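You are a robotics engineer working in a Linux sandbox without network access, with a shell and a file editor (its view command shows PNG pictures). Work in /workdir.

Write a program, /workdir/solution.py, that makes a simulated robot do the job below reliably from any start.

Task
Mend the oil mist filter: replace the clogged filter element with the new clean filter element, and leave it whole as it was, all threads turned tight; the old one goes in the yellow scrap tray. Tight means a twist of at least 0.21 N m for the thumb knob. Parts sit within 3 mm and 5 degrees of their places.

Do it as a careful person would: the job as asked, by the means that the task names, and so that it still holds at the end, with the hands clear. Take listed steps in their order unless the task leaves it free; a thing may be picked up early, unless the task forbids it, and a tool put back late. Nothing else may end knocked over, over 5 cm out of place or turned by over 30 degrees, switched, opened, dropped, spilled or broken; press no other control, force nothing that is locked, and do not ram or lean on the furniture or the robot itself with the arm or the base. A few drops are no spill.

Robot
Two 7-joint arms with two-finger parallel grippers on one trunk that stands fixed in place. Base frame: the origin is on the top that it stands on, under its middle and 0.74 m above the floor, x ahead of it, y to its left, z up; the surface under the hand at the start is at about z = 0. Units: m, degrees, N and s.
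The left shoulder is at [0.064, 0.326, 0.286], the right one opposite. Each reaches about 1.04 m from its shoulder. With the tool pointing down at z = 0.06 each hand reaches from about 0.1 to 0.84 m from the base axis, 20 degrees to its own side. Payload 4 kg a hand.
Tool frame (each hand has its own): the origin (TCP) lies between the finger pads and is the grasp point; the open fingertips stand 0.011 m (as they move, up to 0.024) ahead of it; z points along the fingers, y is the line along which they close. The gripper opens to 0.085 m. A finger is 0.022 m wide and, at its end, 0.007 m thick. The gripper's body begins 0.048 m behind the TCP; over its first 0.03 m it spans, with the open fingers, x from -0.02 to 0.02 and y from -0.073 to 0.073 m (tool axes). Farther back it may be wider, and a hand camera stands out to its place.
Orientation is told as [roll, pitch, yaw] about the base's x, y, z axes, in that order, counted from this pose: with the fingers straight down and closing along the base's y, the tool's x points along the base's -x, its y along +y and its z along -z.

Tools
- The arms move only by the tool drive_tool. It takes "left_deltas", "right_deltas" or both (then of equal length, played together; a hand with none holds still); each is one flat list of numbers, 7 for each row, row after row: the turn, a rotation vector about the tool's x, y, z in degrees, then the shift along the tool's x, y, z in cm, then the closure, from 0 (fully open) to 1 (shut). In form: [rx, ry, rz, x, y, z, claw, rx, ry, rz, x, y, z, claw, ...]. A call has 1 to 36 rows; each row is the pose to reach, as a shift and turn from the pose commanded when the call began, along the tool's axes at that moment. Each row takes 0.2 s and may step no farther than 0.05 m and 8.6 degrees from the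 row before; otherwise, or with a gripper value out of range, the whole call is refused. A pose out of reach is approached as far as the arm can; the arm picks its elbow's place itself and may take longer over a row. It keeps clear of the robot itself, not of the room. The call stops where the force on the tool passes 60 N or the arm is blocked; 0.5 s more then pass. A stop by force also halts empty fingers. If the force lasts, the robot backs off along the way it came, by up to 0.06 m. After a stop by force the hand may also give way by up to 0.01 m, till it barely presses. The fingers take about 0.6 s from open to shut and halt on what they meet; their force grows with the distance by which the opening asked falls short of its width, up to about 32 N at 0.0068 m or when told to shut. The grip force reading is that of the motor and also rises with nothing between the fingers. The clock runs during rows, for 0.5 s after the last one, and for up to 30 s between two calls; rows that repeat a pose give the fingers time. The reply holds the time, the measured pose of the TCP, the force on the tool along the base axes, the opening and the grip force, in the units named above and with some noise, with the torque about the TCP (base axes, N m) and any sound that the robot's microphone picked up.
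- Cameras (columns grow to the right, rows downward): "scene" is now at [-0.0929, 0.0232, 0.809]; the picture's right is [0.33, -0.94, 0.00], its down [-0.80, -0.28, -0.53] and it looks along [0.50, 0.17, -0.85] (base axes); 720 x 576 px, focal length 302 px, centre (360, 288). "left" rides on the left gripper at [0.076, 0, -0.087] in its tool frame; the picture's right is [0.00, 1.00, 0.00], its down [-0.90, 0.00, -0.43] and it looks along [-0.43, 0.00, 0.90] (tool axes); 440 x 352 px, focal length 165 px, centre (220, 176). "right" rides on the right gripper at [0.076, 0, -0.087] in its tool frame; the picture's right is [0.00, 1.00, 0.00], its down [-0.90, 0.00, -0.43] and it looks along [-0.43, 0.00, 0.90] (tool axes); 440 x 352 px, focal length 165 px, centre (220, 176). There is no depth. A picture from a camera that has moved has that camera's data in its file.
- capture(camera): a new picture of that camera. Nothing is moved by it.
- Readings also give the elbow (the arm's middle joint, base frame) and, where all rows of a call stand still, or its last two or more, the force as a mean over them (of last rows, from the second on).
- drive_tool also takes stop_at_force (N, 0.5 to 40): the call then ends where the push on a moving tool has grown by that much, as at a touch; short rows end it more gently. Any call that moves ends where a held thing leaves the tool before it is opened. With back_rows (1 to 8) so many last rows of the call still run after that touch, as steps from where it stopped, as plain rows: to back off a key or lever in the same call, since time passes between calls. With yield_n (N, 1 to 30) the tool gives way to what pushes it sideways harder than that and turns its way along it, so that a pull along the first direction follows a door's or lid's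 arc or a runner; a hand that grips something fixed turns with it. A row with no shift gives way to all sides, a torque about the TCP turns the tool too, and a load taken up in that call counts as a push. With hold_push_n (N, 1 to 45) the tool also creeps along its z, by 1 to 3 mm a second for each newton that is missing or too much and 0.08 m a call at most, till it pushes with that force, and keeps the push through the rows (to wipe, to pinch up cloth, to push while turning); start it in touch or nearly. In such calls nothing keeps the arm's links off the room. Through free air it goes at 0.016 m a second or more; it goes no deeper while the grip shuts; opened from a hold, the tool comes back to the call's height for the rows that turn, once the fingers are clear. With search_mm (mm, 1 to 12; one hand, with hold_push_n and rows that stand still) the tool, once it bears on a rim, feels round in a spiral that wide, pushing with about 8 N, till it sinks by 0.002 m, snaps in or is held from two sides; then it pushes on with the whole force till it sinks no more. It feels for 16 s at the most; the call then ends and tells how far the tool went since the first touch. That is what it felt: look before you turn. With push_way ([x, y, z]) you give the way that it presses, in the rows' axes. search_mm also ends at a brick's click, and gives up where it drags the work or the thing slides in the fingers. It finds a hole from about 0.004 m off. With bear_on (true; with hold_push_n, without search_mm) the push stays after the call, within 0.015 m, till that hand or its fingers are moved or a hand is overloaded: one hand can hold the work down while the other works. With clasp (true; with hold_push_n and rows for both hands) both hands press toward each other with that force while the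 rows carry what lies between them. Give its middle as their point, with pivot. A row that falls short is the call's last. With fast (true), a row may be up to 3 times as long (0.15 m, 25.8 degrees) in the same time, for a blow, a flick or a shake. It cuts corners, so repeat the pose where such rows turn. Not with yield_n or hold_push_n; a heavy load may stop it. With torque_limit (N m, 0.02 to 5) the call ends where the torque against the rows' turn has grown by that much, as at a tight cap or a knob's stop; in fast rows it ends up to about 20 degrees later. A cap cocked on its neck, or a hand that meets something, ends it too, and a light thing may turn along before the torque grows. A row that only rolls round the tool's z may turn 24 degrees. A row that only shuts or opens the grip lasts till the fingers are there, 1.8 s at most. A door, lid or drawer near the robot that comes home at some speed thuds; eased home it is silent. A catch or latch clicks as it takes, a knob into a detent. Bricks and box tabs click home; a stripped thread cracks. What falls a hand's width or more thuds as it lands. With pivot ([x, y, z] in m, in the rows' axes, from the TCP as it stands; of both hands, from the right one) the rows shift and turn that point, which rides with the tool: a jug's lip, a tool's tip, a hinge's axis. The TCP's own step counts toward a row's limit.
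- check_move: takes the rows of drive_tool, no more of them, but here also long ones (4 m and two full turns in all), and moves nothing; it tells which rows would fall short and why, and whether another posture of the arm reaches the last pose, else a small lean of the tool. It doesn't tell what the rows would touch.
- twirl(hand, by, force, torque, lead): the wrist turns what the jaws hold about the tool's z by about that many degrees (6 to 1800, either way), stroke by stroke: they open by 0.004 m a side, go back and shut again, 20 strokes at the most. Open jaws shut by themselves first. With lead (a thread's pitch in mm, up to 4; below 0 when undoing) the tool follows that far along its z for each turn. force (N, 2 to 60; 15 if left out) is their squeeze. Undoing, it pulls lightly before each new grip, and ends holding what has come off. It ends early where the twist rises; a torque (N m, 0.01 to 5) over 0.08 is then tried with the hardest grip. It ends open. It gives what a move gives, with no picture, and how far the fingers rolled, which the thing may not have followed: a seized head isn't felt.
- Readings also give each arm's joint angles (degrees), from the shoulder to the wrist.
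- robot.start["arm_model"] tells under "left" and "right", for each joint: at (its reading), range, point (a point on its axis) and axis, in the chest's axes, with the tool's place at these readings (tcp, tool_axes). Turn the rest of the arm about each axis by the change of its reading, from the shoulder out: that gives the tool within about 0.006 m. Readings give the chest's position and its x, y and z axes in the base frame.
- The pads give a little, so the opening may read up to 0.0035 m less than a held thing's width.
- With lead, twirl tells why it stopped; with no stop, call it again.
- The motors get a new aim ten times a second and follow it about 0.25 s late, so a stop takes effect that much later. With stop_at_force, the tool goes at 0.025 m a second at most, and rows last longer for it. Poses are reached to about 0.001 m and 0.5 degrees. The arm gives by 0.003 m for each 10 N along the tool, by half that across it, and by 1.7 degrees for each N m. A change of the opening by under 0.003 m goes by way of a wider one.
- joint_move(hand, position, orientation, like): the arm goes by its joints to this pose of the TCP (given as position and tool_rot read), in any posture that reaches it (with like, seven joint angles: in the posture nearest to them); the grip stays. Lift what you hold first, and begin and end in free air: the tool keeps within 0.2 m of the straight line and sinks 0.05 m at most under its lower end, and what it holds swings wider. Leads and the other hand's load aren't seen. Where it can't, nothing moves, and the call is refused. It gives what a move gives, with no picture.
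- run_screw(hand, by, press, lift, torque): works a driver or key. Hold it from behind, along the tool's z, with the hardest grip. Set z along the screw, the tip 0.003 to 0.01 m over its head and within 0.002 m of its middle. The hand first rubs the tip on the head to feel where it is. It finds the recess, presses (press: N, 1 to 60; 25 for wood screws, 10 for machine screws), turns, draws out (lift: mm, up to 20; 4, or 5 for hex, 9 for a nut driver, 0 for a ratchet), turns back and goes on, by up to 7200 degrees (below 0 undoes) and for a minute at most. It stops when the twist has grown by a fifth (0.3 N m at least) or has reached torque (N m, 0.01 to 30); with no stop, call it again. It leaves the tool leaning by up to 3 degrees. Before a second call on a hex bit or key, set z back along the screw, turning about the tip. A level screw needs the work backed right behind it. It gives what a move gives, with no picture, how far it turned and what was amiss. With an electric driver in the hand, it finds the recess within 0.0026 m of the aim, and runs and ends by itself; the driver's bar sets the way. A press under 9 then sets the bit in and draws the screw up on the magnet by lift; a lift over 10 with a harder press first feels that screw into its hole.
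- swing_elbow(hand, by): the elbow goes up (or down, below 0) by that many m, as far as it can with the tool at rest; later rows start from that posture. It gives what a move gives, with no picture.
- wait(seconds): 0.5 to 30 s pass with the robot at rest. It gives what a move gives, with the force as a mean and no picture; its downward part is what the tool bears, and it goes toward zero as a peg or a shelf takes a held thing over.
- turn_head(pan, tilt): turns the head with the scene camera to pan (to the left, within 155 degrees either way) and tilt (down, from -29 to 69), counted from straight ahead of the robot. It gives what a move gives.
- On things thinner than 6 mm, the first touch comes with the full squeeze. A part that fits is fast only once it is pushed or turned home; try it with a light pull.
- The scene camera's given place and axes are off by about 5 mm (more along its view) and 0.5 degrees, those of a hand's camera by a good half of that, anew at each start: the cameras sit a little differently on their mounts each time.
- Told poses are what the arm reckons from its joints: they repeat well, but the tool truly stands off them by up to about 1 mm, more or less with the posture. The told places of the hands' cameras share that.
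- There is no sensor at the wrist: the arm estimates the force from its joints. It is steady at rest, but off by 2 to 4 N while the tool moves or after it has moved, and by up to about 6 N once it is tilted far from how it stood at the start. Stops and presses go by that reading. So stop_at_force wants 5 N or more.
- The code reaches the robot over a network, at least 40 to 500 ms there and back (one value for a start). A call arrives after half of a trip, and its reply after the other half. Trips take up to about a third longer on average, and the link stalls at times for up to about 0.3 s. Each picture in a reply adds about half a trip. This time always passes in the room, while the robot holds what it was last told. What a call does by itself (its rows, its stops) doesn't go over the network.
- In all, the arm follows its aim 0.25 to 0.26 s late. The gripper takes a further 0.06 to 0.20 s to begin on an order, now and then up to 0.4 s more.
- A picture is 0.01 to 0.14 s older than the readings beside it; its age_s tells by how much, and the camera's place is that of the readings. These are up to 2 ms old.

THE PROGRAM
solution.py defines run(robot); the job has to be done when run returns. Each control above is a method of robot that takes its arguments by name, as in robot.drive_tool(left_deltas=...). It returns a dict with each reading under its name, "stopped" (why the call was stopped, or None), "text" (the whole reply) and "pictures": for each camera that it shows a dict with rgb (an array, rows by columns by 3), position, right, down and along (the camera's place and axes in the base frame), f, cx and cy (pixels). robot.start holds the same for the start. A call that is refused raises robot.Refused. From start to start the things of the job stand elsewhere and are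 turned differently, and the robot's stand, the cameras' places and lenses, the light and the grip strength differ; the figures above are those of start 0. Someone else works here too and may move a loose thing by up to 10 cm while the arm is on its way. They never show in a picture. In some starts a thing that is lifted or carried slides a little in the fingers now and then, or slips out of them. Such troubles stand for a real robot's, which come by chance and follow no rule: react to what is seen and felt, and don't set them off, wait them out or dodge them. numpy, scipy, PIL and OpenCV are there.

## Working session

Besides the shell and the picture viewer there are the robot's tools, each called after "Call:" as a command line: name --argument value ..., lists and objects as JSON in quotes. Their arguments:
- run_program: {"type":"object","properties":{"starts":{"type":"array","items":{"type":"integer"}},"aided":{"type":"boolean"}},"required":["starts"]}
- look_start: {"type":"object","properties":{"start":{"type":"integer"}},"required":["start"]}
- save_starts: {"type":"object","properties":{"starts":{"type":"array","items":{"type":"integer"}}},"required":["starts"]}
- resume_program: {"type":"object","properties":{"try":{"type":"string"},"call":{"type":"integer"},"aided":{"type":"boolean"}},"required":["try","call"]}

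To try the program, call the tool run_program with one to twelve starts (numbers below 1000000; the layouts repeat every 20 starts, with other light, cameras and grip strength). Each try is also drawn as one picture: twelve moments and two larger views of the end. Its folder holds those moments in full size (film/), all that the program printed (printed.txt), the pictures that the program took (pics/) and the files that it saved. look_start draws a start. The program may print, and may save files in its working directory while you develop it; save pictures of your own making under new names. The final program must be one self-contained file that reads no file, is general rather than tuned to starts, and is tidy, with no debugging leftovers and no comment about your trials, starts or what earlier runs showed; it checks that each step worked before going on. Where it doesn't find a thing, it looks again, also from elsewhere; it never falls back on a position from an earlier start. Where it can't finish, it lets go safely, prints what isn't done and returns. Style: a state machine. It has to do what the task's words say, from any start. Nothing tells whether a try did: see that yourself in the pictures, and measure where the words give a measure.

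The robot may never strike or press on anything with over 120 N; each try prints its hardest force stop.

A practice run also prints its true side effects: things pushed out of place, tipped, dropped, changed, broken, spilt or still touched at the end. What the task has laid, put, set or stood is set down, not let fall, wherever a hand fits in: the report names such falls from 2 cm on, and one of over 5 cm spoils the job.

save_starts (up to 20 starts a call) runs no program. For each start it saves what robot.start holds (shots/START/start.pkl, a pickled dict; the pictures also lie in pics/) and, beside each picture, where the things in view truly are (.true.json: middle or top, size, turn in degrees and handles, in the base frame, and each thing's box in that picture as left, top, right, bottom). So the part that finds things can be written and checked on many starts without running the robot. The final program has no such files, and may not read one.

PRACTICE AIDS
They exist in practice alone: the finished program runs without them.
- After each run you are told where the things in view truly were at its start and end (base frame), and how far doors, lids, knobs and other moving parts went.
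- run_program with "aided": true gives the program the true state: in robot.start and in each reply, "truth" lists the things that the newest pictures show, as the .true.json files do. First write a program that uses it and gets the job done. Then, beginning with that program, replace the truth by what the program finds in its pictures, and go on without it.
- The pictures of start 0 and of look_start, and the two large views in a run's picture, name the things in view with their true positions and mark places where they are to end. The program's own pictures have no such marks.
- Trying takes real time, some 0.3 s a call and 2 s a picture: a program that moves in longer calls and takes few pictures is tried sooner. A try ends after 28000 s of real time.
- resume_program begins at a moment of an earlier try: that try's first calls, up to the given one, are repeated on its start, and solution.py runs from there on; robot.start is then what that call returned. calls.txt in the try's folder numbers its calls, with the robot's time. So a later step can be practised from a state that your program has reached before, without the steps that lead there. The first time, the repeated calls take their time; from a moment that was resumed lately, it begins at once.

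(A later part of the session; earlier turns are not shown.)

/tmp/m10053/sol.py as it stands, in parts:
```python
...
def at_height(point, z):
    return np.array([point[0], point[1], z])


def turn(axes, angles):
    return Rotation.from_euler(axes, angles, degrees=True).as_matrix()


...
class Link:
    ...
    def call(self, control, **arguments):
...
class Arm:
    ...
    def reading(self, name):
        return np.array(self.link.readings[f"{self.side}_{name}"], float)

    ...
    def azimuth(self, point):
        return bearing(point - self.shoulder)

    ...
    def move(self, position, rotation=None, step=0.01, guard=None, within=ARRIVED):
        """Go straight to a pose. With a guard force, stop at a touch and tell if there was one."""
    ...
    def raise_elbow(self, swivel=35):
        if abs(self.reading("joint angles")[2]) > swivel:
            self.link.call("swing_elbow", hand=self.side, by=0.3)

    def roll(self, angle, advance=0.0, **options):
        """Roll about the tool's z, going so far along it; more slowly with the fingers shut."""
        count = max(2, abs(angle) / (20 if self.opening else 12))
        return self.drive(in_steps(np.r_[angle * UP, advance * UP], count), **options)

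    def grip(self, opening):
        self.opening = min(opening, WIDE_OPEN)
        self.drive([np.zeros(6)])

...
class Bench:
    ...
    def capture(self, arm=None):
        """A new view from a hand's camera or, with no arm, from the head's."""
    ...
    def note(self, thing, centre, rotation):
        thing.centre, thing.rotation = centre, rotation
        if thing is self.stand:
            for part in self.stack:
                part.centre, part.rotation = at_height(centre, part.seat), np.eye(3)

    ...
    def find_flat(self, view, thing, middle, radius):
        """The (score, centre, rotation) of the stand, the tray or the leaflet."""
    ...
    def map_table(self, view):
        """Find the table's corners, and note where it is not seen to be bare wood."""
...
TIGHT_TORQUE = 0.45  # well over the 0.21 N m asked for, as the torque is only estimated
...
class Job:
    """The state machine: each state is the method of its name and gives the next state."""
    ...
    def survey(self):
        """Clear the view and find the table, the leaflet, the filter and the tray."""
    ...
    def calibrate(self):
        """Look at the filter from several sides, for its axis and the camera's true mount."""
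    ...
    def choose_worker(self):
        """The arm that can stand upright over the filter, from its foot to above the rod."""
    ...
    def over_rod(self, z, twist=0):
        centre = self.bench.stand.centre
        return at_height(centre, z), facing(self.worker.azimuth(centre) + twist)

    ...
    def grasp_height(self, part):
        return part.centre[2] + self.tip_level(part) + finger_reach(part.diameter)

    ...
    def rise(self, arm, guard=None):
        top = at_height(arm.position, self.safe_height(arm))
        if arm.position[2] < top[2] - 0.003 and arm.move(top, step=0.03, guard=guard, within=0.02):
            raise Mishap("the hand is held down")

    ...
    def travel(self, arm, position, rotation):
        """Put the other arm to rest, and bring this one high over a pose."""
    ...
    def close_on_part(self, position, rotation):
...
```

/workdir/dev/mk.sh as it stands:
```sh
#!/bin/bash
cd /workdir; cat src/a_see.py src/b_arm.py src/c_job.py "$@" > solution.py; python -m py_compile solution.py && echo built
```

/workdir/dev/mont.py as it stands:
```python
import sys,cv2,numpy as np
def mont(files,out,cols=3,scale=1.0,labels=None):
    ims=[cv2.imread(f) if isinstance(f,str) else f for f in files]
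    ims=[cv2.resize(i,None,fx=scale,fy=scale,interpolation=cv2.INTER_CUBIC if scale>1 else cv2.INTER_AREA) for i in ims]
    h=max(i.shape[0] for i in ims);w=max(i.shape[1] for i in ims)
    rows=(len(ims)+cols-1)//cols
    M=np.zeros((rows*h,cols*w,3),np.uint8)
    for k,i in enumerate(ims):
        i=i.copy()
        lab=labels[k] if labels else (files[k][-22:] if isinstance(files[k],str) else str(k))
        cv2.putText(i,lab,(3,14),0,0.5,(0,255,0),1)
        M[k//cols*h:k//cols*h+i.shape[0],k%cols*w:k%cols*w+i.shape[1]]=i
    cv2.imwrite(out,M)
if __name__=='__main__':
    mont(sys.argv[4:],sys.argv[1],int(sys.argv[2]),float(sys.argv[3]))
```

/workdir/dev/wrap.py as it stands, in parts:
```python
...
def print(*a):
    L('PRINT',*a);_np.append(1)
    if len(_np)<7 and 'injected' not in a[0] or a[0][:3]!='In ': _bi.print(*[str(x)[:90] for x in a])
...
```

```bash
cd /workdir && cat > dev/near.py <<'E'
import sys,glob,os
sys.path.insert(0,'dev')
from mont import mont
files=[]
for run in sys.argv[1:]:
    lines=[l.split() for l in open(f'runs/{run}/calls.txt')]
    caps=[int(l[0]) for l in lines if l[-1]=='capture']
    pics=sorted(p for p in glob.glob(f'runs/{run}/pics/*.png') if not os.path.basename(p).startswith('000'))
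    for w in [int(l[0]) for l in lines if l[-1]=='wait']:
        k=sum(c<w for c in caps)
        files+= [pics[k-1]]+pics[k:k+4][::3][:1]+pics[k+2:k+3]
mont(files,'v/a.png',3,0.8,labels=[f[9:17]+' '+os.path.basename(f) for f in files])
E
python - <<'E'
import sys;sys.path.insert(0,'dev')
from mont import mont
p='runs/031_start160/pics/%s_right.png'
mont([p%n for n in ('231','240','282','337','346','350')],'v/b.png',3)
E
python dev/near.py 031_start165
```

```text
(no output)
```

View /workdir/v/b.png

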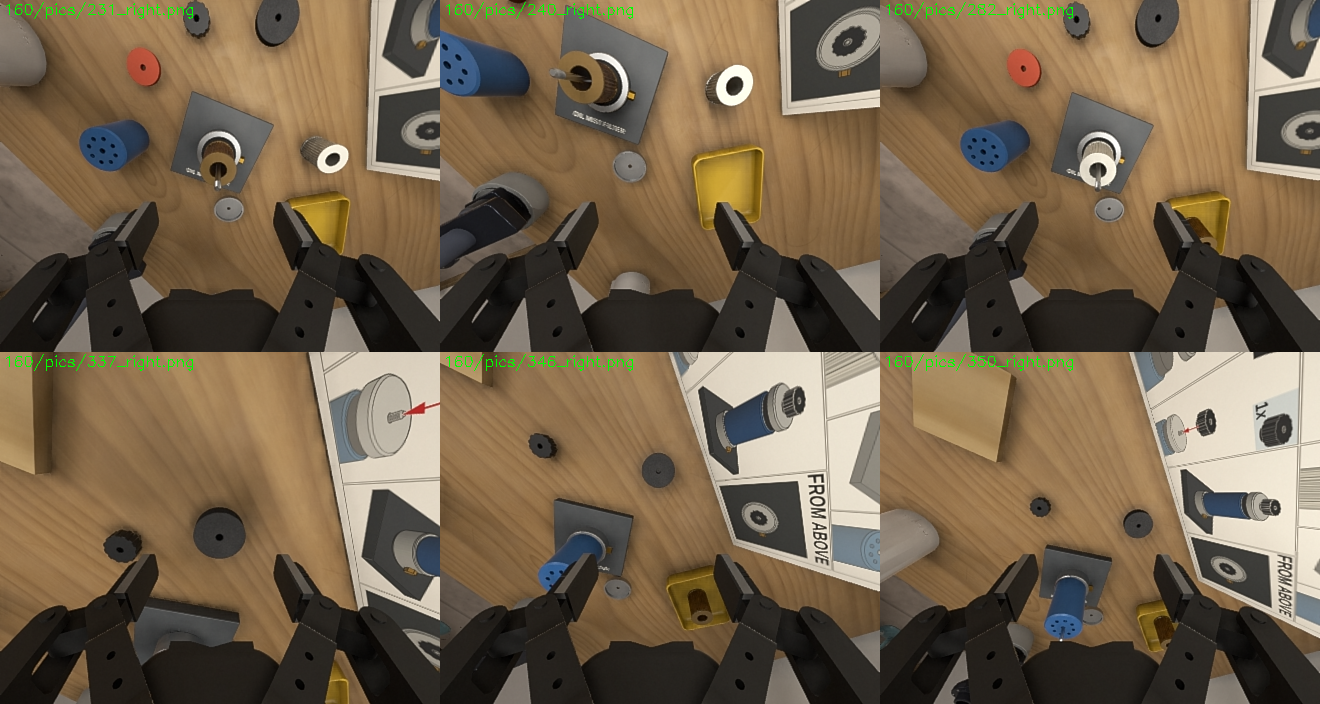

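View /workdir/v/a.png

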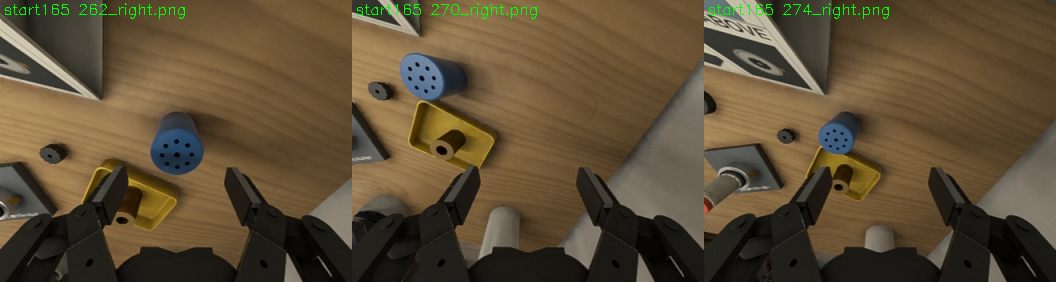

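```bash
cd /workdir && cat dev/faults.py; cat dev/p1.py | head -40
```

```text
_ST={0: {'filter stand': [0.258, 0.086], 'yellow scrap tray': [0.361, -0.146], 'spares board': [0.309, 0.406]}, 1: {'filter stand': [0.246, 0.137], 'yellow scrap tray': [0.322, -0.096], 'spares board': [0.277, 0.402]}, 2: {'filter stand': [0.194, 0.116], 'yellow scrap tray': [0.342, -0.137], 'spares board': [0.339, 0.399]}, 3: {'filter stand': [0.239, 0.078], 'yellow scrap tray': [0.205, -0.149], 'spares board': [0.231, 0.453]}, 4: {'filter stand': [0.306, 0.116], 'yellow scrap tray': [0.361, -0.086], 'spares board': [0.302, 0.478]}, 5: {'filter stand': [0.219, 0.067], 'yellow scrap tray': [0.294, -0.164], 'spares board': [0.305, 0.364]}, 6: {'filter stand': [0.343, 0.25], 'yellow scrap tray': [0.372, -0.064], 'spares board': [0.308, 0.56]}, 7: {'filter stand': [0.238, 0.161], 'yellow scrap tray': [0.289, -0.177], 'spares board': [0.301, 0.357]}, 8: {'filter stand': [0.236, 0.19], 'yellow scrap tray': [0.322, -0.154], 'spares board': [0.296, 0.383]}, 9: {'filter stand': [0.206, 0.034], 'yellow scrap tray': [0.213, -0.165], 'spares board': [0.274, 0.393]}, 10: {'filter stand': [0.227, 0.23], 'yellow scrap tray': [0.309, -0.14], 'spares board': [0.325, 0.45]}, 11: {'filter stand': [0.274, 0.145], 'yellow scrap tray': [0.339, -0.158], 'spares board': [0.302, 0.413]}, 12: {'filter stand': [0.212, 0.084], 'yellow scrap tray': [0.278, -0.143], 'spares board': [0.248, 0.362]}, 13: {'filter stand': [0.371, 0.191], 'yellow scrap tray': [0.343, -0.156], 'spares board': [0.335, 0.42]}, 14: {'filter stand': [0.221, 0.312], 'yellow scrap tray': [0.272, -0.025], 'spares board': [0.275, 0.535]}, 15: {'filter stand': [0.333, 0.059], 'yellow scrap tray': [0.368, -0.19], 'spares board': [0.318, 0.381]}, 16: {'filter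 stand': [0.244, 0.15], 'yellow scrap tray': [0.348, -0.09], 'spares board': [0.331, 0.512]}, 17: {'filter stand': [0.227, 0.169], 'yellow scrap tray': [0.254, -0.082], 'spares board': [0.27, 0.507]}, 18: {'filter stand': [0.36, 0.225], 'yellow scrap tray': [0.309, -0.087], 'spares board': [0.365, 0.429]}, 19: {'filter stand': [0.246, 0.08], 'yellow scrap tray': [0.292, -0.176], 'spares board': [0.251, 0.406]}}

MAXCALLS=1100;MAXTIME=3600
PLANS={};PROBE=[]
def setup(j,p):
    t=p.start['truth'];t={x['name']:x for x in (t.get('things',t) if isinstance(t,dict) else t)}
    n=min(_ST,key=lambda k:sum(np.linalg.norm(np.subtract(v,t[q]['centre'][:2])) for q,v in _ST[k].items() if q in t))
    plan=list(PLANS.get(n,[]));L('PLAN',n,plan)
    lift=j.lift
    def lifted():
        nxt=lift()
        for f in plan:
            kind,name,goal=f[:3]
            if name in j.part.name and j.goal.name==goal and nxt is not State.TURN_UP:
                plan.remove(f);L('FAULT',f)
                if kind=='flip':
                    j.part.strayed=True;return State.TURN_UP
                where,off,z,tilt=f[3:];a=j.arm
                c={'stand':j.bench.stand.centre,'tray':j.bench.tray.centre}.get(where)
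                if c is None: c=j.bench.free_spots(j.part,j.worker)[0]
                c=c+turn('z',a.azimuth(c))@[*off,0];R=facing(a.azimuth(c))
                j.travel(a,c,R);R=R@turn('y',tilt);j.pass_over(a,c,R)
                try: a.move(at_height(c,z)-R@j.hold[0],R)
                except Mishap: pass
                a.grip(WIDE_OPEN);a.move(at_height(a.position,.22));a.move(a.position,facing(a.azimuth(c)));a.grip(0)
                raise Mishap('injected drop')
        return nxt
    j.lift=lifted
    fin=j.finish
    def probe():
        a=j.arm=j.worker;j.part=j.knob;j.width=j.knob.diameter
        def ky(): p.capture(camera=a.side);return p.T['thumb knob']['yaw']
        j.travel(a,*j.over_rod(0));tw=(ky()-a.reading('tool_rot')[2])%45-22.5
        j.close_on_part(*j.over_rod(j.grasp_height(j.knob),tw));o=[];k0=ky()
        for k in range(3):
            y0=a.reading('tool_rot')[2];a.roll(2.0);o.append((round(float((y0-a.reading('tool_rot')[2]+180)%360-180),1),float(a.reading('wrist_torque')[2]),int((k0-ky()+180)%360-180)))
        w=a.reading('gripper_force');a.grip(.05);_bi.print('probe',o,w)
        return fin()
    if n in PROBE: j.finish=probe
import numpy as np, cv2, pickle, glob, sys
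sys.path.insert(0,'dev')
from mont import mont
def ramp(x,a,b): return np.clip((x-a)/(b-a),0,1)
def maps(pic):
    rgb=np.asarray(pic['rgb']).astype(np.float32)
    log=np.log(cv2.GaussianBlur(rgb,(0,0),0.7)+6)
    F=np.dstack([log[...,0]-log[...,1],log[...,1]-log[...,2],log[...,1]])
    w=(abs(F[...,0]-0.23)<0.12)&(abs(F[...,1]-0.37)<0.15)&(F[...,2]>4)
    ref=np.median(F[w],0)
    a,b,l=(F-ref).transpose(2,0,1)
    cool=-(0.2*a+0.33*b)/0.149
    blue=ramp(cool,1.35,1.85)
    grey=ramp(cool,0.3,0.65)-blue
    return dict(grey=grey,pale=grey*ramp(l,-0.5,-0.1),dark=grey*ramp(l,-0.1,-0.4),blue=blue,red=ramp(a-0.3*b,0.2,0.4),yellow=ramp(b-1.5*abs(a),0.08,0.25)*ramp(l,-1.3,-0.9),brown=ramp(cool,0.3,0)*ramp(l,-0.3,-0.8))
if __name__=='__main__':
    ims=[];lab=[]
    for f in sys.argv[1:]:
        pic=pickle.load(open(f,'rb'));M=maps(pic);im=np.asarray(pic['rgb'])[:,:,::-1]
        col=dict(pale=(255,255,255),dark=(0,200,0),blue=(255,0,0),red=(0,0,255),yellow=(0,255,255),brown=(255,0,255))
        o=sum(M[k][...,None]*np.array(c) for k,c in col.items())+np.clip(M['grey']-M['pale']-M['dark'],0,1)[...,None]*100
        o=np.clip(o,0,255).astype(np.uint8)
        if im.shape[1]>500: im=im[70:422,160:600];o=o[70:422,160:600]
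        ims+=[im,o];lab+=[f[5:],'']
    mont(ims,'v/a.png',4,1.1,lab)
```

```bash
cd /workdir && cat > dev/probe.py <<'E'


def run(robot):
    j=Job(robot);b=j.bench;T={}
    def look(cam):
        t=j.link.call('capture',camera=cam)['truth'];T.update({x['name']:x for x in (t.get('things',t) if isinstance(t,dict) else t)})
    for cam in ('scene','right','left'): look(cam)
    b.map_table(b.capture())
    s,c,R=b.find_flat(b.capture(),b.leaflet,np.array([.5,.15,0]),.3);b.note(b.leaflet,c,R)
    b.note(b.stand,at_height(T['filter stand']['centre'],0),turn('z',T['filter stand']['yaw']))
    a=j.arm=j.worker=j.choose_worker();j.part=j.knob;j.width=j.knob.diameter
    def ky(): look(a.side);return T['thumb knob']['yaw'],T['filter stand']['yaw']
    j.travel(a,*j.over_rod(0));tw=(ky()[0]-a.reading('tool_rot')[2])%45-22.5
    free=[]
    for k in range(6): a.roll(2.0*(-1)**k);free.append(float(a.reading('wrist_torque')[2]))
    j.close_on_part(*j.over_rod(j.grasp_height(j.knob),tw));k0=ky();o=[]
    for k in range(6): a.roll(1.5);o.append(float(a.reading('wrist_torque')[2]))
    k1=ky();a.grip(.05);j.rise(a)
    print('free',free,'mean %.2f'%np.mean(free),'| turning',o,'mean %.2f'%np.mean(o[1:]),'| knob, stand yaw',k0,k1)
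E
dev/mk.sh dev/probe.py; tail -1 runs/031_start166/calls.txt
```

```text
built
357 785.5 s drive_tool
```

Call:
resume_program --try "031_start166" --call 357 --aided true

```text
start 166: the program ran to its end; ended at 816 s after 27 calls; force stops 0; side effects: none; picture: runs/032_start166/film.png
truly, at the start (base frame, m): filter stand middle [0.343, 0.25, 0.073], turned -95.0 degrees; clean filter element middle [0.332, 0.448, 0.028], turned 12.0 degrees; filter housing middle [0.343, 0.25, 0.078], turned -95.0 degrees; charcoal disc middle [0.343, 0.25, 0.124], turned -95.0 degrees; vent hood middle [0.343, 0.25, 0.131], turned -95.0 degrees; thumb knob middle [0.343, 0.25, 0.146], turned -95.0 degrees; scrap tray top [0.372, -0.064, 0.004], turned -121.0 degrees; yellow scrap tray middle [0.372, -0.064, 0.015], turned -121.0 degrees; spares board middle [0.308, 0.56, 0.008], turned -83.0 degrees; filter leaflet middle [0.586, 0.304, 0.133], turned -93.0 degrees
truly, at the end (base frame, m): filter stand middle [0.343, 0.25, 0.073], turned -95.0 degrees; filter housing middle [0.343, 0.25, 0.078], turned -96.0 degrees; charcoal disc middle [0.343, 0.251, 0.124], turned -96.0 degrees; vent hood middle [0.343, 0.251, 0.131], turned -95.0 degrees; thumb knob middle [0.343, 0.25, 0.146], turned 169.0 degrees; clogged filter element middle [0.372, -0.065, 0.032], turned -119.0 degrees; scrap tray top [0.372, -0.064, 0.004], turned -121.0 degrees; spares board middle [0.308, 0.56, 0.008], turned -83.0 degrees; filter leaflet middle [0.586, 0.304, 0.133], turned -93.0 degrees; yellow scrap tray middle [0.372, -0.064, 0.015], turned -121.0 degrees
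free [0.14, 0.18, 0.19, 0.14, 0.12, 0.2] mean 0.16 | turning [0.5, 0.41, 0.65, 0.63, 0.73, 0.66] mean 0.62 | knob, stand yaw (176.0, -95.0) (169.0, -95.0)
```

```bash
cd /workdir && cat > dev/probe2.py <<'E'


def run(robot):
    j=Job(robot);j.run();b=j.bench;T={}
    def look(cam):
        t=j.link.call('capture',camera=cam)['truth'];T.update({x['name']:x for x in (t.get('things',t) if isinstance(t,dict) else t)})
    a=j.arm=j.worker;j.part=j.knob;j.width=j.knob.diameter
    def ky(): look(a.side);return T['thumb knob']['yaw']-T['filter stand']['yaw']
    j.travel(a,*j.over_rod(0));ky();tw=(T['thumb knob']['yaw']-a.reading('tool_rot')[2])%45-22.5
    pos,R=j.over_rod(j.grasp_height(j.knob),tw);a.opening=.05;a.move(pos,R)
    free=[]
    a.roll(-6)
    for k in range(4): a.roll(1.5);free.append(float(a.reading('wrist_torque')[2]))
    a.grip(0);k0=ky();o=[]
    for k in range(5): a.roll(1.5);o.append((round(float(a.reading('wrist_torque')[2]-np.mean(free)),2),int((k0-ky()+180)%360-180)))
    a.grip(.05);j.rise(a)
    print('free',free,'| (net torque, knob turn)',o)
E
dev/mk.sh dev/probe2.py
```

```text
built
```

Call:
run_program --starts '[160,221,162,163,164,165,241,174,170,166]' --aided true

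```text
start 160: the program ran to its end; ended at 810 s after 426 calls; force stops 0; side effects: none; picture: runs/033_start160/film.png
truly, at the start (base frame, m): filter stand middle [0.258, 0.086, 0.073], turned -46.0 degrees; clean filter element middle [0.409, 0.378, 0.028], turned -168.0 degrees; filter housing middle [0.258, 0.086, 0.078], turned -46.0 degrees; charcoal disc middle [0.258, 0.086, 0.124], turned -46.0 degrees; vent hood middle [0.258, 0.086, 0.131], turned -46.0 degrees; thumb knob middle [0.258, 0.086, 0.146], turned -46.0 degrees; scrap tray top [0.361, -0.146, 0.004], turned -103.0 degrees; yellow scrap tray middle [0.361, -0.146, 0.015], turned -103.0 degrees; filter leaflet middle [0.594, 0.138, 0.133], turned -96.0 degrees; spares board middle [0.309, 0.406, 0.008], turned -57.0 degrees
truly, at the end (base frame, m): filter stand middle [0.258, 0.086, 0.073], turned -46.0 degrees; clean filter element middle [0.257, 0.087, 0.074], turned 170.0 degrees; seal disc middle [0.258, 0.086, 0.107], turned -50.0 degrees; filter housing middle [0.257, 0.087, 0.078], turned -53.0 degrees; charcoal disc middle [0.258, 0.087, 0.124], turned -46.0 degrees; vent hood middle [0.258, 0.087, 0.131], turned -46.0 degrees; thumb knob middle [0.258, 0.086, 0.146], turned -129.0 degrees; clogged filter element middle [0.358, -0.146, 0.032], turned -73.0 degrees; scrap tray top [0.361, -0.146, 0.004], turned -103.0 degrees; yellow scrap tray middle [0.361, -0.146, 0.015], turned -103.0 degrees; spares board middle [0.309, 0.406, 0.008], turned -57.0 degrees; filter leaflet middle [0.594, 0.138, 0.133], turned -96.0 degrees
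In lift: a part left the fingers
The filter is whole and tight, with the clean element; the old one is in the tray.
free [0.13, 0.12, 0.03, 0.06] | (net torque, knob turn) [(0.01, 1), (0.35, 2), (-0.01, 3), (-0.17, 5), (0.4, 6)]

start 221: the program ran to its end; ended at 917 s after 394 calls; force stops 0; side effects: none; picture: runs/033_start221/film.png
truly, at the start (base frame, m): filter stand middle [0.246, 0.137, 0.073], turned -144.0 degrees; clean filter element middle [0.376, 0.346, 0.02], turned -107.0 degrees; filter housing middle [0.246, 0.137, 0.078], turned -144.0 degrees; charcoal disc middle [0.246, 0.137, 0.124], turned -144.0 degrees; vent hood middle [0.246, 0.137, 0.131], turned -144.0 degrees; thumb knob middle [0.246, 0.137, 0.146], turned -144.0 degrees; scrap tray top [0.322, -0.096, 0.004], turned -117.0 degrees; yellow scrap tray middle [0.322, -0.096, 0.015], turned -117.0 degrees; filter leaflet middle [0.569, 0.182, 0.133], turned -92.0 degrees; spares board middle [0.277, 0.402, 0.008], turned -102.0 degrees
truly, at the end (base frame, m): filter stand middle [0.246, 0.137, 0.073], turned -144.0 degrees; clean filter element middle [0.246, 0.138, 0.074], turned -8.0 degrees; filter housing middle [0.247, 0.137, 0.078], turned -144.0 degrees; vent hood middle [0.246, 0.138, 0.131], turned -144.0 degrees; thumb knob middle [0.246, 0.137, 0.146], turned 132.0 degrees; clogged filter element middle [0.322, -0.095, 0.032], turned -171.0 degrees; scrap tray top [0.322, -0.096, 0.004], turned -117.0 degrees; yellow scrap tray middle [0.322, -0.096, 0.015], turned -117.0 degrees; spares board middle [0.277, 0.402, 0.008], turned -102.0 degrees; filter leaflet middle [0.569, 0.182, 0.133], turned -92.0 degrees
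The filter is whole and tight, with the clean element; the old one is in the tray.
free [-0.16, -0.13, -0.05, -0.18] | (net torque, knob turn) [(0.22, 1), (0.52, 2), (0.46, 3), (0.49, 4), (0.38, 6)]

start 162: the program ran to its end; ended at 733 s after 386 calls; force stops 0; side effects: none; picture: runs/033_start162/film.png
truly, at the start (base frame, m): filter stand middle [0.194, 0.116, 0.073], turned -62.0 degrees; clean filter element middle [0.299, 0.448, 0.043], turned -43.0 degrees; filter housing middle [0.194, 0.116, 0.078], turned -62.0 degrees; charcoal disc middle [0.194, 0.116, 0.124], turned -62.0 degrees; vent hood middle [0.194, 0.116, 0.131], turned -62.0 degrees; thumb knob middle [0.194, 0.116, 0.146], turned -62.0 degrees; scrap tray top [0.342, -0.137, 0.004], turned -101.0 degrees; filter leaflet middle [0.582, 0.078, 0.133], turned -90.0 degrees; yellow scrap tray middle [0.342, -0.137, 0.015], turned -101.0 degrees; spares board middle [0.339, 0.399, 0.008], turned -102.0 degrees
truly, at the end (base frame, m): filter stand middle [0.194, 0.116, 0.073], turned -62.0 degrees; clean filter element middle [0.194, 0.116, 0.074], turned -101.0 degrees; filter housing middle [0.194, 0.116, 0.078], turned -62.0 degrees; vent hood middle [0.194, 0.116, 0.131], turned -62.0 degrees; thumb knob middle [0.194, 0.116, 0.146], turned -161.0 degrees; clogged filter element middle [0.336, -0.137, 0.032], turned -100.0 degrees; scrap tray top [0.342, -0.137, 0.004], turned -101.0 degrees; spares board middle [0.339, 0.399, 0.008], turned -102.0 degrees; yellow scrap tray middle [0.342, -0.137, 0.015], turned -101.0 degrees; filter leaflet middle [0.582, 0.078, 0.133], turned -90.0 degrees
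The filter is whole and tight, with the clean element; the old one is in the tray.
free [0.16, 0.2, 0.18, 0.18] | (net torque, knob turn) [(0.64, 1), (0.66, 2), (0.22, 3), (0.31, 5), (0.35, 6)]

start 163: the program ran to its end; ended at 688 s after 357 calls; force stops 0; side effects: none; picture: runs/033_start163/film.png
truly, at the start (base frame, m): filter stand middle [0.239, 0.078, 0.073], turned -30.0 degrees; clean filter element middle [0.256, 0.322, 0.028], turned 55.0 degrees; filter housing middle [0.239, 0.078, 0.078], turned -30.0 degrees; charcoal disc middle [0.239, 0.078, 0.124], turned -30.0 degrees; vent hood middle [0.239, 0.078, 0.131], turned -30.0 degrees; thumb knob middle [0.239, 0.078, 0.146], turned -30.0 degrees; scrap tray top [0.205, -0.149, 0.004], turned -100.0 degrees; filter leaflet middle [0.503, 0.195, 0.133], turned -83.0 degrees; spares board middle [0.231, 0.453, 0.008], turned -74.0 degrees; yellow scrap tray middle [0.205, -0.149, 0.015], turned -100.0 degrees
truly, at the end (base frame, m): filter stand middle [0.24, 0.078, 0.073], turned -31.0 degrees; clean filter element middle [0.241, 0.079, 0.074], turned 48.0 degrees; filter housing middle [0.24, 0.079, 0.078], turned -35.0 degrees; charcoal disc middle [0.241, 0.079, 0.124], turned -30.0 degrees; vent hood middle [0.24, 0.078, 0.131], turned -31.0 degrees; thumb knob middle [0.24, 0.078, 0.146], turned -136.0 degrees; clogged filter element middle [0.209, -0.13, 0.032], turned -43.0 degrees; scrap tray top [0.205, -0.149, 0.004], turned -100.0 degrees; spares board middle [0.231, 0.453, 0.008], turned -74.0 degrees; yellow scrap tray middle [0.205, -0.149, 0.015], turned -100.0 degrees; filter leaflet middle [0.503, 0.195, 0.133], turned -83.0 degrees
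The filter is whole and tight, with the clean element; the old one is in the tray.
free [-0.1, -0.08, -0.09, -0.08] | (net torque, knob turn) [(0.54, 1), (0.51, 2), (0.7, 3), (0.54, 5), (0.57, 6)]

start 164: the program ran to its end; ended at 789 s after 403 calls; force stops 0; side effects: none; picture: runs/033_start164/film.png
truly, at the start (base frame, m): filter stand middle [0.306, 0.116, 0.073], turned -87.0 degrees; clean filter element middle [0.214, 0.401, 0.028], turned -70.0 degrees; filter housing middle [0.306, 0.116, 0.078], turned -87.0 degrees; vent hood middle [0.306, 0.116, 0.131], turned -87.0 degrees; thumb knob middle [0.306, 0.116, 0.146], turned -87.0 degrees; scrap tray top [0.361, -0.086, 0.004], turned -114.0 degrees; yellow scrap tray middle [0.361, -0.086, 0.015], turned -114.0 degrees; filter leaflet middle [0.599, 0.212, 0.133], turned -93.0 degrees; spares board middle [0.302, 0.478, 0.008], turned -94.0 degrees
truly, at the end (base frame, m): filter stand middle [0.306, 0.116, 0.073], turned -87.0 degrees; clean filter element middle [0.306, 0.117, 0.074], turned -44.0 degrees; filter housing middle [0.306, 0.116, 0.078], turned -88.0 degrees; charcoal disc middle [0.306, 0.117, 0.124], turned -79.0 degrees; vent hood middle [0.306, 0.117, 0.131], turned -87.0 degrees; thumb knob middle [0.306, 0.116, 0.146], turned 177.0 degrees; clogged filter element middle [0.36, -0.084, 0.032], turned -109.0 degrees; scrap tray top [0.361, -0.086, 0.004], turned -114.0 degrees; yellow scrap tray middle [0.361, -0.086, 0.015], turned -114.0 degrees; spares board middle [0.302, 0.478, 0.008], turned -94.0 degrees; filter leaflet middle [0.599, 0.212, 0.133], turned -93.0 degrees
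The filter is whole and tight, with the clean element; the old one is in the tray.
free [-0.05, 0.03, 0.22, 0.13] | (net torque, knob turn) [(-0.09, 1), (0.28, 2), (0.11, 3), (0.5, 4), (0.21, 6)]

start 165: the program ran to its end; ended at 740 s after 371 calls; force stops 0; side effects: none; picture: runs/033_start165/film.png
truly, at the start (base frame, m): filter stand middle [0.219, 0.067, 0.073], turned -64.0 degrees; clean filter element middle [0.325, 0.221, 0.028], turned -88.0 degrees; filter housing middle [0.219, 0.067, 0.078], turned -64.0 degrees; vent hood middle [0.219, 0.067, 0.131], turned -64.0 degrees; thumb knob middle [0.219, 0.067, 0.146], turned -64.0 degrees; scrap tray top [0.294, -0.164, 0.004], turned -104.0 degrees; filter leaflet middle [0.536, 0.126, 0.133], turned -86.0 degrees; yellow scrap tray middle [0.294, -0.164, 0.015], turned -104.0 degrees; spares board middle [0.305, 0.364, 0.008], turned -70.0 degrees
truly, at the end (base frame, m): filter stand middle [0.219, 0.068, 0.073], turned -64.0 degrees; clean filter element middle [0.22, 0.068, 0.074], turned -85.0 degrees; filter housing middle [0.219, 0.067, 0.078], turned -64.0 degrees; vent hood middle [0.218, 0.068, 0.131], turned -64.0 degrees; thumb knob middle [0.219, 0.068, 0.146], turned -142.0 degrees; clogged filter element middle [0.292, -0.164, 0.032], turned -98.0 degrees; scrap tray top [0.294, -0.164, 0.004], turned -104.0 degrees; yellow scrap tray middle [0.294, -0.164, 0.015], turned -104.0 degrees; filter leaflet middle [0.536, 0.126, 0.133], turned -86.0 degrees; spares board middle [0.305, 0.364, 0.008], turned -70.0 degrees
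The filter is whole and tight, with the clean element; the old one is in the tray.
free [-0.01, 0.04, 0.12, 0.06] | (net torque, knob turn) [(0.37, 0), (0.42, 2), (0.33, 3), (0.09, 4), (0.21, 5)]

start 241: the program ran to its end; ended at 961 s after 416 calls; force stops 0; side effects: none; picture: runs/033_start241/film.png
truly, at the start (base frame, m): filter stand middle [0.246, 0.137, 0.073], turned -144.0 degrees; clean filter element middle [0.376, 0.346, 0.02], turned -107.0 degrees; filter housing middle [0.246, 0.137, 0.078], turned -144.0 degrees; charcoal disc middle [0.246, 0.137, 0.124], turned -144.0 degrees; vent hood middle [0.246, 0.137, 0.131], turned -144.0 degrees; thumb knob middle [0.246, 0.137, 0.146], turned -144.0 degrees; scrap tray top [0.322, -0.096, 0.004], turned -117.0 degrees; yellow scrap tray middle [0.322, -0.096, 0.015], turned -117.0 degrees; filter leaflet middle [0.569, 0.182, 0.133], turned -92.0 degrees; spares board middle [0.277, 0.402, 0.008], turned -102.0 degrees
truly, at the end (base frame, m): filter stand middle [0.246, 0.137, 0.073], turned -144.0 degrees; clean filter element middle [0.246, 0.138, 0.074], turned -7.0 degrees; filter housing middle [0.246, 0.138, 0.078], turned -144.0 degrees; vent hood middle [0.246, 0.137, 0.131], turned -147.0 degrees; thumb knob middle [0.246, 0.137, 0.146], turned 113.0 degrees; clogged filter element middle [0.321, -0.095, 0.032], turned -171.0 degrees; scrap tray top [0.322, -0.096, 0.004], turned -117.0 degrees; yellow scrap tray middle [0.322, -0.096, 0.015], turned -117.0 degrees; spares board middle [0.277, 0.402, 0.008], turned -102.0 degrees; filter leaflet middle [0.569, 0.182, 0.133], turned -92.0 degrees
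In lift: a part left the fingers
The filter is whole and tight, with the clean element; the old one is in the tray.
free [0.12, 0.13, 0.06, 0.07] | (net torque, knob turn) [(0.31, 1), (0.35, 2), (0.64, 3), (0.55, 4), (0.29, 6)]

start 174: the program ran to its end; ended at 813 s after 430 calls; force stops 0; side effects: none; picture: runs/033_start174/film.png
truly, at the start (base frame, m): filter stand middle [0.221, 0.312, 0.073], turned -153.0 degrees; clean filter element middle [0.243, 0.559, 0.043], turned 55.0 degrees; filter housing middle [0.221, 0.312, 0.078], turned -153.0 degrees; vent hood middle [0.221, 0.312, 0.131], turned -153.0 degrees; thumb knob middle [0.221, 0.312, 0.146], turned -153.0 degrees; scrap tray top [0.272, -0.025, 0.004], turned -80.0 degrees; yellow scrap tray middle [0.272, -0.025, 0.015], turned -80.0 degrees; filter leaflet middle [0.499, 0.257, 0.133], turned -81.0 degrees; spares board middle [0.274, 0.535, 0.008], turned -85.0 degrees
truly, at the end (base frame, m): filter stand middle [0.221, 0.312, 0.073], turned -153.0 degrees; clean filter element middle [0.221, 0.313, 0.074], turned -16.0 degrees; filter housing middle [0.221, 0.313, 0.078], turned -153.0 degrees; charcoal disc middle [0.221, 0.313, 0.124], turned -112.0 degrees; vent hood middle [0.221, 0.313, 0.131], turned -152.0 degrees; thumb knob middle [0.221, 0.312, 0.146], turned 179.0 degrees; clogged filter element middle [0.266, -0.028, 0.032], turned -173.0 degrees; scrap tray top [0.272, -0.025, 0.004], turned -80.0 degrees; spares board middle [0.274, 0.535, 0.008], turned -85.0 degrees; filter leaflet middle [0.499, 0.257, 0.133], turned -81.0 degrees; yellow scrap tray middle [0.272, -0.025, 0.015], turned -80.0 degrees
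The filter is whole and tight, with the clean element; the old one is in the tray.
free [0.07, 0.0, -0.06, 0.04] | (net torque, knob turn) [(0.46, 0), (0.6, 1), (0.5, 2), (0.8, 3), (0.78, 4)]

start 170: the program ran to its end; ended at 947 s after 405 calls; force stops 0; side effects: none; picture: runs/033_start170/film.png
truly, at the start (base frame, m): filter stand middle [0.227, 0.231, 0.073], turned -47.0 degrees; clean filter element middle [0.355, 0.472, 0.043], turned -118.0 degrees; filter housing middle [0.227, 0.231, 0.078], turned -47.0 degrees; vent hood middle [0.227, 0.231, 0.131], turned -47.0 degrees; thumb knob middle [0.227, 0.231, 0.146], turned -47.0 degrees; scrap tray top [0.31, -0.14, 0.004], turned -100.0 degrees; filter leaflet middle [0.602, 0.152, 0.133], turned -98.0 degrees; spares board middle [0.325, 0.45, 0.008], turned -77.0 degrees; yellow scrap tray middle [0.31, -0.14, 0.015], turned -100.0 degrees
truly, at the end (base frame, m): filter stand middle [0.227, 0.231, 0.073], turned -47.0 degrees; clean filter element middle [0.227, 0.231, 0.074], turned -170.0 degrees; filter housing middle [0.227, 0.231, 0.078], turned -47.0 degrees; vent hood middle [0.227, 0.231, 0.131], turned -47.0 degrees; thumb knob middle [0.227, 0.231, 0.146], turned -43.0 degrees; clogged filter element middle [0.302, -0.14, 0.032], turned -83.0 degrees; spares board middle [0.325, 0.45, 0.008], turned -77.0 degrees; filter leaflet middle [0.602, 0.152, 0.133], turned -98.0 degrees; yellow scrap tray middle [0.31, -0.14, 0.015], turned -100.0 degrees
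The filter is whole and tight, with the clean element; the old one is in the tray.
free [0.19, 0.13, 0.1, 0.19] | (net torque, knob turn) [(0.41, 0), (0.61, 1), (0.45, 2), (0.72, 3), (0.71, 5)]

start 166: the program ran to its end; ended at 792 s after 381 calls; force stops 0; side effects: none; picture: runs/033_start166/film.png
truly, at the start (base frame, m): filter stand middle [0.343, 0.25, 0.073], turned -95.0 degrees; clean filter element middle [0.332, 0.448, 0.028], turned 12.0 degrees; filter housing middle [0.343, 0.25, 0.078], turned -95.0 degrees; charcoal disc middle [0.343, 0.25, 0.124], turned -95.0 degrees; vent hood middle [0.343, 0.25, 0.131], turned -95.0 degrees; thumb knob middle [0.343, 0.25, 0.146], turned -95.0 degrees; scrap tray top [0.372, -0.064, 0.004], turned -121.0 degrees; yellow scrap tray middle [0.372, -0.064, 0.015], turned -121.0 degrees; spares board middle [0.308, 0.56, 0.008], turned -83.0 degrees; filter leaflet middle [0.586, 0.304, 0.133], turned -93.0 degrees
truly, at the end (base frame, m): filter stand middle [0.343, 0.25, 0.073], turned -95.0 degrees; clean filter element middle [0.343, 0.251, 0.074], turned -48.0 degrees; filter housing middle [0.342, 0.251, 0.078], turned -95.0 degrees; charcoal disc middle [0.343, 0.251, 0.124], turned -95.0 degrees; vent hood middle [0.344, 0.25, 0.131], turned -95.0 degrees; thumb knob middle [0.343, 0.25, 0.146], turned -179.0 degrees; clogged filter element middle [0.372, -0.066, 0.032], turned -118.0 degrees; scrap tray top [0.372, -0.064, 0.004], turned -121.0 degrees; spares board middle [0.308, 0.56, 0.008], turned -83.0 degrees; filter leaflet middle [0.586, 0.304, 0.133], turned -93.0 degrees; yellow scrap tray middle [0.372, -0.064, 0.015], turned -121.0 degrees
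The filter is whole and tight, with the clean element; the old one is in the tray.
free [0.13, 0.11, 0.12, 0.2] | (net torque, knob turn) [(0.25, 1), (0.51, 2), (0.53, 3), (0.61, 4), (0.63, 5)]
```

```bash
cd /workdir && cat > dev/probe3.py <<'E'


def run(robot):
    import pickle
    j=Job(robot);j.survey();j.calibrate();b=j.bench;T={};out={'curve':[],'twirl':[]}
    a=j.arm=j.worker;j.part=k=j.knob;j.width=k.diameter
    def ky():
        t=j.link.call('capture',camera=a.side)['truth'];T.update({x['name']:x for x in (t.get('things',t) if isinstance(t,dict) else t)})
        return (T['thumb knob']['yaw']-T['filter stand']['yaw']+180)%360-180
    def rec(tag,look=True):
        tz=float(a.reading('wrist_torque')[2]);F=a.reading('ft_force').tolist();y=float(a.reading('tool_rot')[2]);j7=float(a.reading('joint angles')[6])
        out['curve'].append((tag,ky() if look else None,tz,y,j7,F,T['filter stand']['yaw']))
    ky();tw=(T['thumb knob']['yaw']-a.azimuth(b.stand.centre))%45-22.5
    j.travel(a,*j.over_rod(0,tw));j.close_on_part(*j.over_rod(j.grasp_height(k),tw));rec('grip')
    for n in range(16): a.roll(-4,-4e-3/360);rec('undo',n%2)
    for n in range(24):
        a.roll(4,4e-3/360);rec('do',n%2)
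        if np.mean([c[2] for c in out['curve'][-3:]])>0.75: break
    for n in range(10): a.roll(-4,-4e-3/360);rec('undo2',n%2)
    rng=np.random.default_rng(int(1e4*abs(robot.start['right_position'][0])))
    for n in range(8):
        a.grip(k.diameter+.012);a.move(*j.over_rod(j.grasp_height(k),-45));
        for m in range(2):
            a.grip(0);u=rng.uniform(50,90);a.roll(-u,-u/360e3);a.grip(k.diameter+.012);a.roll(u)
        a.roll(-45);a.raise_elbow(15);y0=ky()
        r=j.link.call("twirl", hand=a.side, by=720, force=20, torque=TIGHT_TORQUE,lead=1);a.opening=k.diameter+.012
        out['twirl'].append((y0,ky(),T['filter stand']['yaw'],r['stopped']))
    pickle.dump(out,open('out.pkl','wb'))
    a.grip(.05);j.rise(a)
    print([t[1] for t in out['twirl']])
E
dev/mk.sh dev/probe3.py
```

```text
built
```

Call:
run_program --starts '[160,164,165,170,166,163]' --aided true

```text
start 160: the program ran to its end; ended at 399 s after 222 calls; force stops 0; side effects: none; picture: runs/034_start160/film.png
truly, at the start (base frame, m): filter stand middle [0.258, 0.086, 0.073], turned -46.0 degrees; clean filter element middle [0.409, 0.378, 0.028], turned -168.0 degrees; filter housing middle [0.258, 0.086, 0.078], turned -46.0 degrees; charcoal disc middle [0.258, 0.086, 0.124], turned -46.0 degrees; vent hood middle [0.258, 0.086, 0.131], turned -46.0 degrees; thumb knob middle [0.258, 0.086, 0.146], turned -46.0 degrees; scrap tray top [0.361, -0.146, 0.004], turned -103.0 degrees; yellow scrap tray middle [0.361, -0.146, 0.015], turned -103.0 degrees; filter leaflet middle [0.594, 0.138, 0.133], turned -96.0 degrees; spares board middle [0.309, 0.406, 0.008], turned -57.0 degrees
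truly, at the end (base frame, m): filter stand middle [0.258, 0.086, 0.073], turned -46.0 degrees; clean filter element middle [0.409, 0.378, 0.028], turned -168.0 degrees; filter housing middle [0.258, 0.086, 0.078], turned -46.0 degrees; vent hood middle [0.258, 0.086, 0.131], turned -46.0 degrees; thumb knob middle [0.258, 0.086, 0.146], turned -88.0 degrees; scrap tray top [0.361, -0.146, 0.004], turned -103.0 degrees; yellow scrap tray middle [0.361, -0.146, 0.015], turned -103.0 degrees; spares board middle [0.309, 0.406, 0.008], turned -57.0 degrees; filter leaflet middle [0.594, 0.138, 0.133], turned -96.0 degrees
[-50.0, -38.0, -44.0, -42.0, -42.0, -44.0, -43.0, -42.0]

start 164: the program ran to its end; ended at 401 s after 222 calls; force stops 0; side effects: none; picture: runs/034_start164/film.png
truly, at the start (base frame, m): filter stand middle [0.306, 0.116, 0.073], turned -87.0 degrees; clean filter element middle [0.214, 0.401, 0.028], turned -70.0 degrees; filter housing middle [0.306, 0.116, 0.078], turned -87.0 degrees; vent hood middle [0.306, 0.116, 0.131], turned -87.0 degrees; thumb knob middle [0.306, 0.116, 0.146], turned -87.0 degrees; scrap tray top [0.361, -0.086, 0.004], turned -114.0 degrees; yellow scrap tray middle [0.361, -0.086, 0.015], turned -114.0 degrees; filter leaflet middle [0.599, 0.212, 0.133], turned -93.0 degrees; spares board middle [0.302, 0.478, 0.008], turned -94.0 degrees
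truly, at the end (base frame, m): filter stand middle [0.306, 0.116, 0.073], turned -87.0 degrees; clean filter element middle [0.214, 0.401, 0.028], turned -70.0 degrees; filter housing middle [0.306, 0.116, 0.078], turned -87.0 degrees; vent hood middle [0.306, 0.116, 0.131], turned -87.0 degrees; thumb knob middle [0.306, 0.116, 0.146], turned -133.0 degrees; scrap tray top [0.361, -0.086, 0.004], turned -114.0 degrees; yellow scrap tray middle [0.361, -0.086, 0.015], turned -114.0 degrees; spares board middle [0.302, 0.478, 0.008], turned -94.0 degrees; filter leaflet middle [0.599, 0.212, 0.133], turned -93.0 degrees
[-40.0, -42.0, -45.0, -45.0, -47.0, -46.0, -45.0, -46.0]

start 165: the program ran to its end; ended at 410 s after 222 calls; force stops 0; side effects: none; picture: runs/034_start165/film.png
truly, at the start (base frame, m): filter stand middle [0.219, 0.067, 0.073], turned -64.0 degrees; clean filter element middle [0.325, 0.221, 0.028], turned -88.0 degrees; filter housing middle [0.219, 0.067, 0.078], turned -64.0 degrees; vent hood middle [0.219, 0.067, 0.131], turned -64.0 degrees; thumb knob middle [0.219, 0.067, 0.146], turned -64.0 degrees; scrap tray top [0.294, -0.164, 0.004], turned -104.0 degrees; filter leaflet middle [0.536, 0.126, 0.133], turned -86.0 degrees; yellow scrap tray middle [0.294, -0.164, 0.015], turned -104.0 degrees; spares board middle [0.305, 0.364, 0.008], turned -70.0 degrees
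truly, at the end (base frame, m): filter stand middle [0.219, 0.067, 0.073], turned -64.0 degrees; clean filter element middle [0.325, 0.221, 0.028], turned -88.0 degrees; filter housing middle [0.219, 0.067, 0.078], turned -65.0 degrees; vent hood middle [0.219, 0.067, 0.131], turned -65.0 degrees; thumb knob middle [0.219, 0.067, 0.146], turned -106.0 degrees; scrap tray top [0.294, -0.164, 0.004], turned -104.0 degrees; yellow scrap tray middle [0.294, -0.164, 0.015], turned -104.0 degrees; filter leaflet middle [0.536, 0.126, 0.133], turned -86.0 degrees; spares board middle [0.305, 0.364, 0.008], turned -70.0 degrees
[-61.0, -52.0, -43.0, -49.0, -43.0, -42.0, -53.0, -42.0]

start 170: the program ran to its end; ended at 531 s after 222 calls; force stops 0; side effects: none; picture: runs/034_start170/film.png
truly, at the start (base frame, m): filter stand middle [0.227, 0.231, 0.073], turned -47.0 degrees; clean filter element middle [0.355, 0.472, 0.043], turned -118.0 degrees; filter housing middle [0.227, 0.231, 0.078], turned -47.0 degrees; vent hood middle [0.227, 0.231, 0.131], turned -47.0 degrees; thumb knob middle [0.227, 0.231, 0.146], turned -47.0 degrees; scrap tray top [0.31, -0.14, 0.004], turned -100.0 degrees; filter leaflet middle [0.602, 0.152, 0.133], turned -98.0 degrees; spares board middle [0.325, 0.45, 0.008], turned -77.0 degrees; yellow scrap tray middle [0.31, -0.14, 0.015], turned -100.0 degrees
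truly, at the end (base frame, m): filter stand middle [0.227, 0.231, 0.073], turned -47.0 degrees; clean filter element middle [0.355, 0.472, 0.043], turned -118.0 degrees; filter housing middle [0.227, 0.231, 0.078], turned -47.0 degrees; vent hood middle [0.227, 0.231, 0.131], turned -47.0 degrees; thumb knob middle [0.227, 0.231, 0.146], turned -86.0 degrees; scrap tray top [0.31, -0.14, 0.004], turned -100.0 degrees; spares board middle [0.325, 0.45, 0.008], turned -77.0 degrees; filter leaflet middle [0.602, 0.152, 0.133], turned -98.0 degrees; yellow scrap tray middle [0.31, -0.14, 0.015], turned -100.0 degrees
[-42.0, -44.0, -40.0, -38.0, -36.0, -37.0, -43.0, -39.0]

start 166: the program ran to its end; ended at 433 s after 222 calls; force stops 0; side effects: none; picture: runs/034_start166/film.png
truly, at the start (base frame, m): filter stand middle [0.343, 0.25, 0.073], turned -95.0 degrees; clean filter element middle [0.332, 0.448, 0.028], turned 12.0 degrees; filter housing middle [0.343, 0.25, 0.078], turned -95.0 degrees; charcoal disc middle [0.343, 0.25, 0.124], turned -95.0 degrees; vent hood middle [0.343, 0.25, 0.131], turned -95.0 degrees; thumb knob middle [0.343, 0.25, 0.146], turned -95.0 degrees; scrap tray top [0.372, -0.064, 0.004], turned -121.0 degrees; yellow scrap tray middle [0.372, -0.064, 0.015], turned -121.0 degrees; spares board middle [0.308, 0.56, 0.008], turned -83.0 degrees; filter leaflet middle [0.586, 0.304, 0.133], turned -93.0 degrees
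truly, at the end (base frame, m): filter stand middle [0.343, 0.25, 0.073], turned -95.0 degrees; clean filter element middle [0.332, 0.448, 0.028], turned 12.0 degrees; filter housing middle [0.343, 0.25, 0.078], turned -95.0 degrees; vent hood middle [0.343, 0.25, 0.131], turned -95.0 degrees; thumb knob middle [0.343, 0.25, 0.146], turned -141.0 degrees; scrap tray top [0.372, -0.064, 0.004], turned -121.0 degrees; spares board middle [0.308, 0.56, 0.008], turned -83.0 degrees; filter leaflet middle [0.586, 0.304, 0.133], turned -93.0 degrees; yellow scrap tray middle [0.372, -0.064, 0.015], turned -121.0 degrees
[-40.0, -40.0, -46.0, -40.0, -40.0, -39.0, -40.0, -46.0]

start 163: the program ran to its end; ended at 386 s after 222 calls; force stops 0; side effects: none; picture: runs/034_start163/film.png
truly, at the start (base frame, m): filter stand middle [0.239, 0.078, 0.073], turned -30.0 degrees; clean filter element middle [0.256, 0.322, 0.028], turned 55.0 degrees; filter housing middle [0.239, 0.078, 0.078], turned -30.0 degrees; charcoal disc middle [0.239, 0.078, 0.124], turned -30.0 degrees; vent hood middle [0.239, 0.078, 0.131], turned -30.0 degrees; thumb knob middle [0.239, 0.078, 0.146], turned -30.0 degrees; scrap tray top [0.205, -0.149, 0.004], turned -100.0 degrees; filter leaflet middle [0.503, 0.195, 0.133], turned -83.0 degrees; spares board middle [0.231, 0.453, 0.008], turned -74.0 degrees; yellow scrap tray middle [0.205, -0.149, 0.015], turned -100.0 degrees
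truly, at the end (base frame, m): filter stand middle [0.239, 0.078, 0.073], turned -30.0 degrees; clean filter element middle [0.256, 0.322, 0.028], turned 55.0 degrees; filter housing middle [0.239, 0.078, 0.078], turned -30.0 degrees; charcoal disc middle [0.239, 0.078, 0.124], turned -30.0 degrees; vent hood middle [0.239, 0.078, 0.131], turned -30.0 degrees; thumb knob middle [0.239, 0.078, 0.146], turned -74.0 degrees; scrap tray top [0.205, -0.149, 0.004], turned -100.0 degrees; spares board middle [0.231, 0.453, 0.008], turned -74.0 degrees; yellow scrap tray middle [0.205, -0.149, 0.015], turned -100.0 degrees; filter leaflet middle [0.503, 0.195, 0.133], turned -83.0 degrees
[-35.0, -42.0, -50.0, -46.0, -44.0, -42.0, -40.0, -44.0]
```

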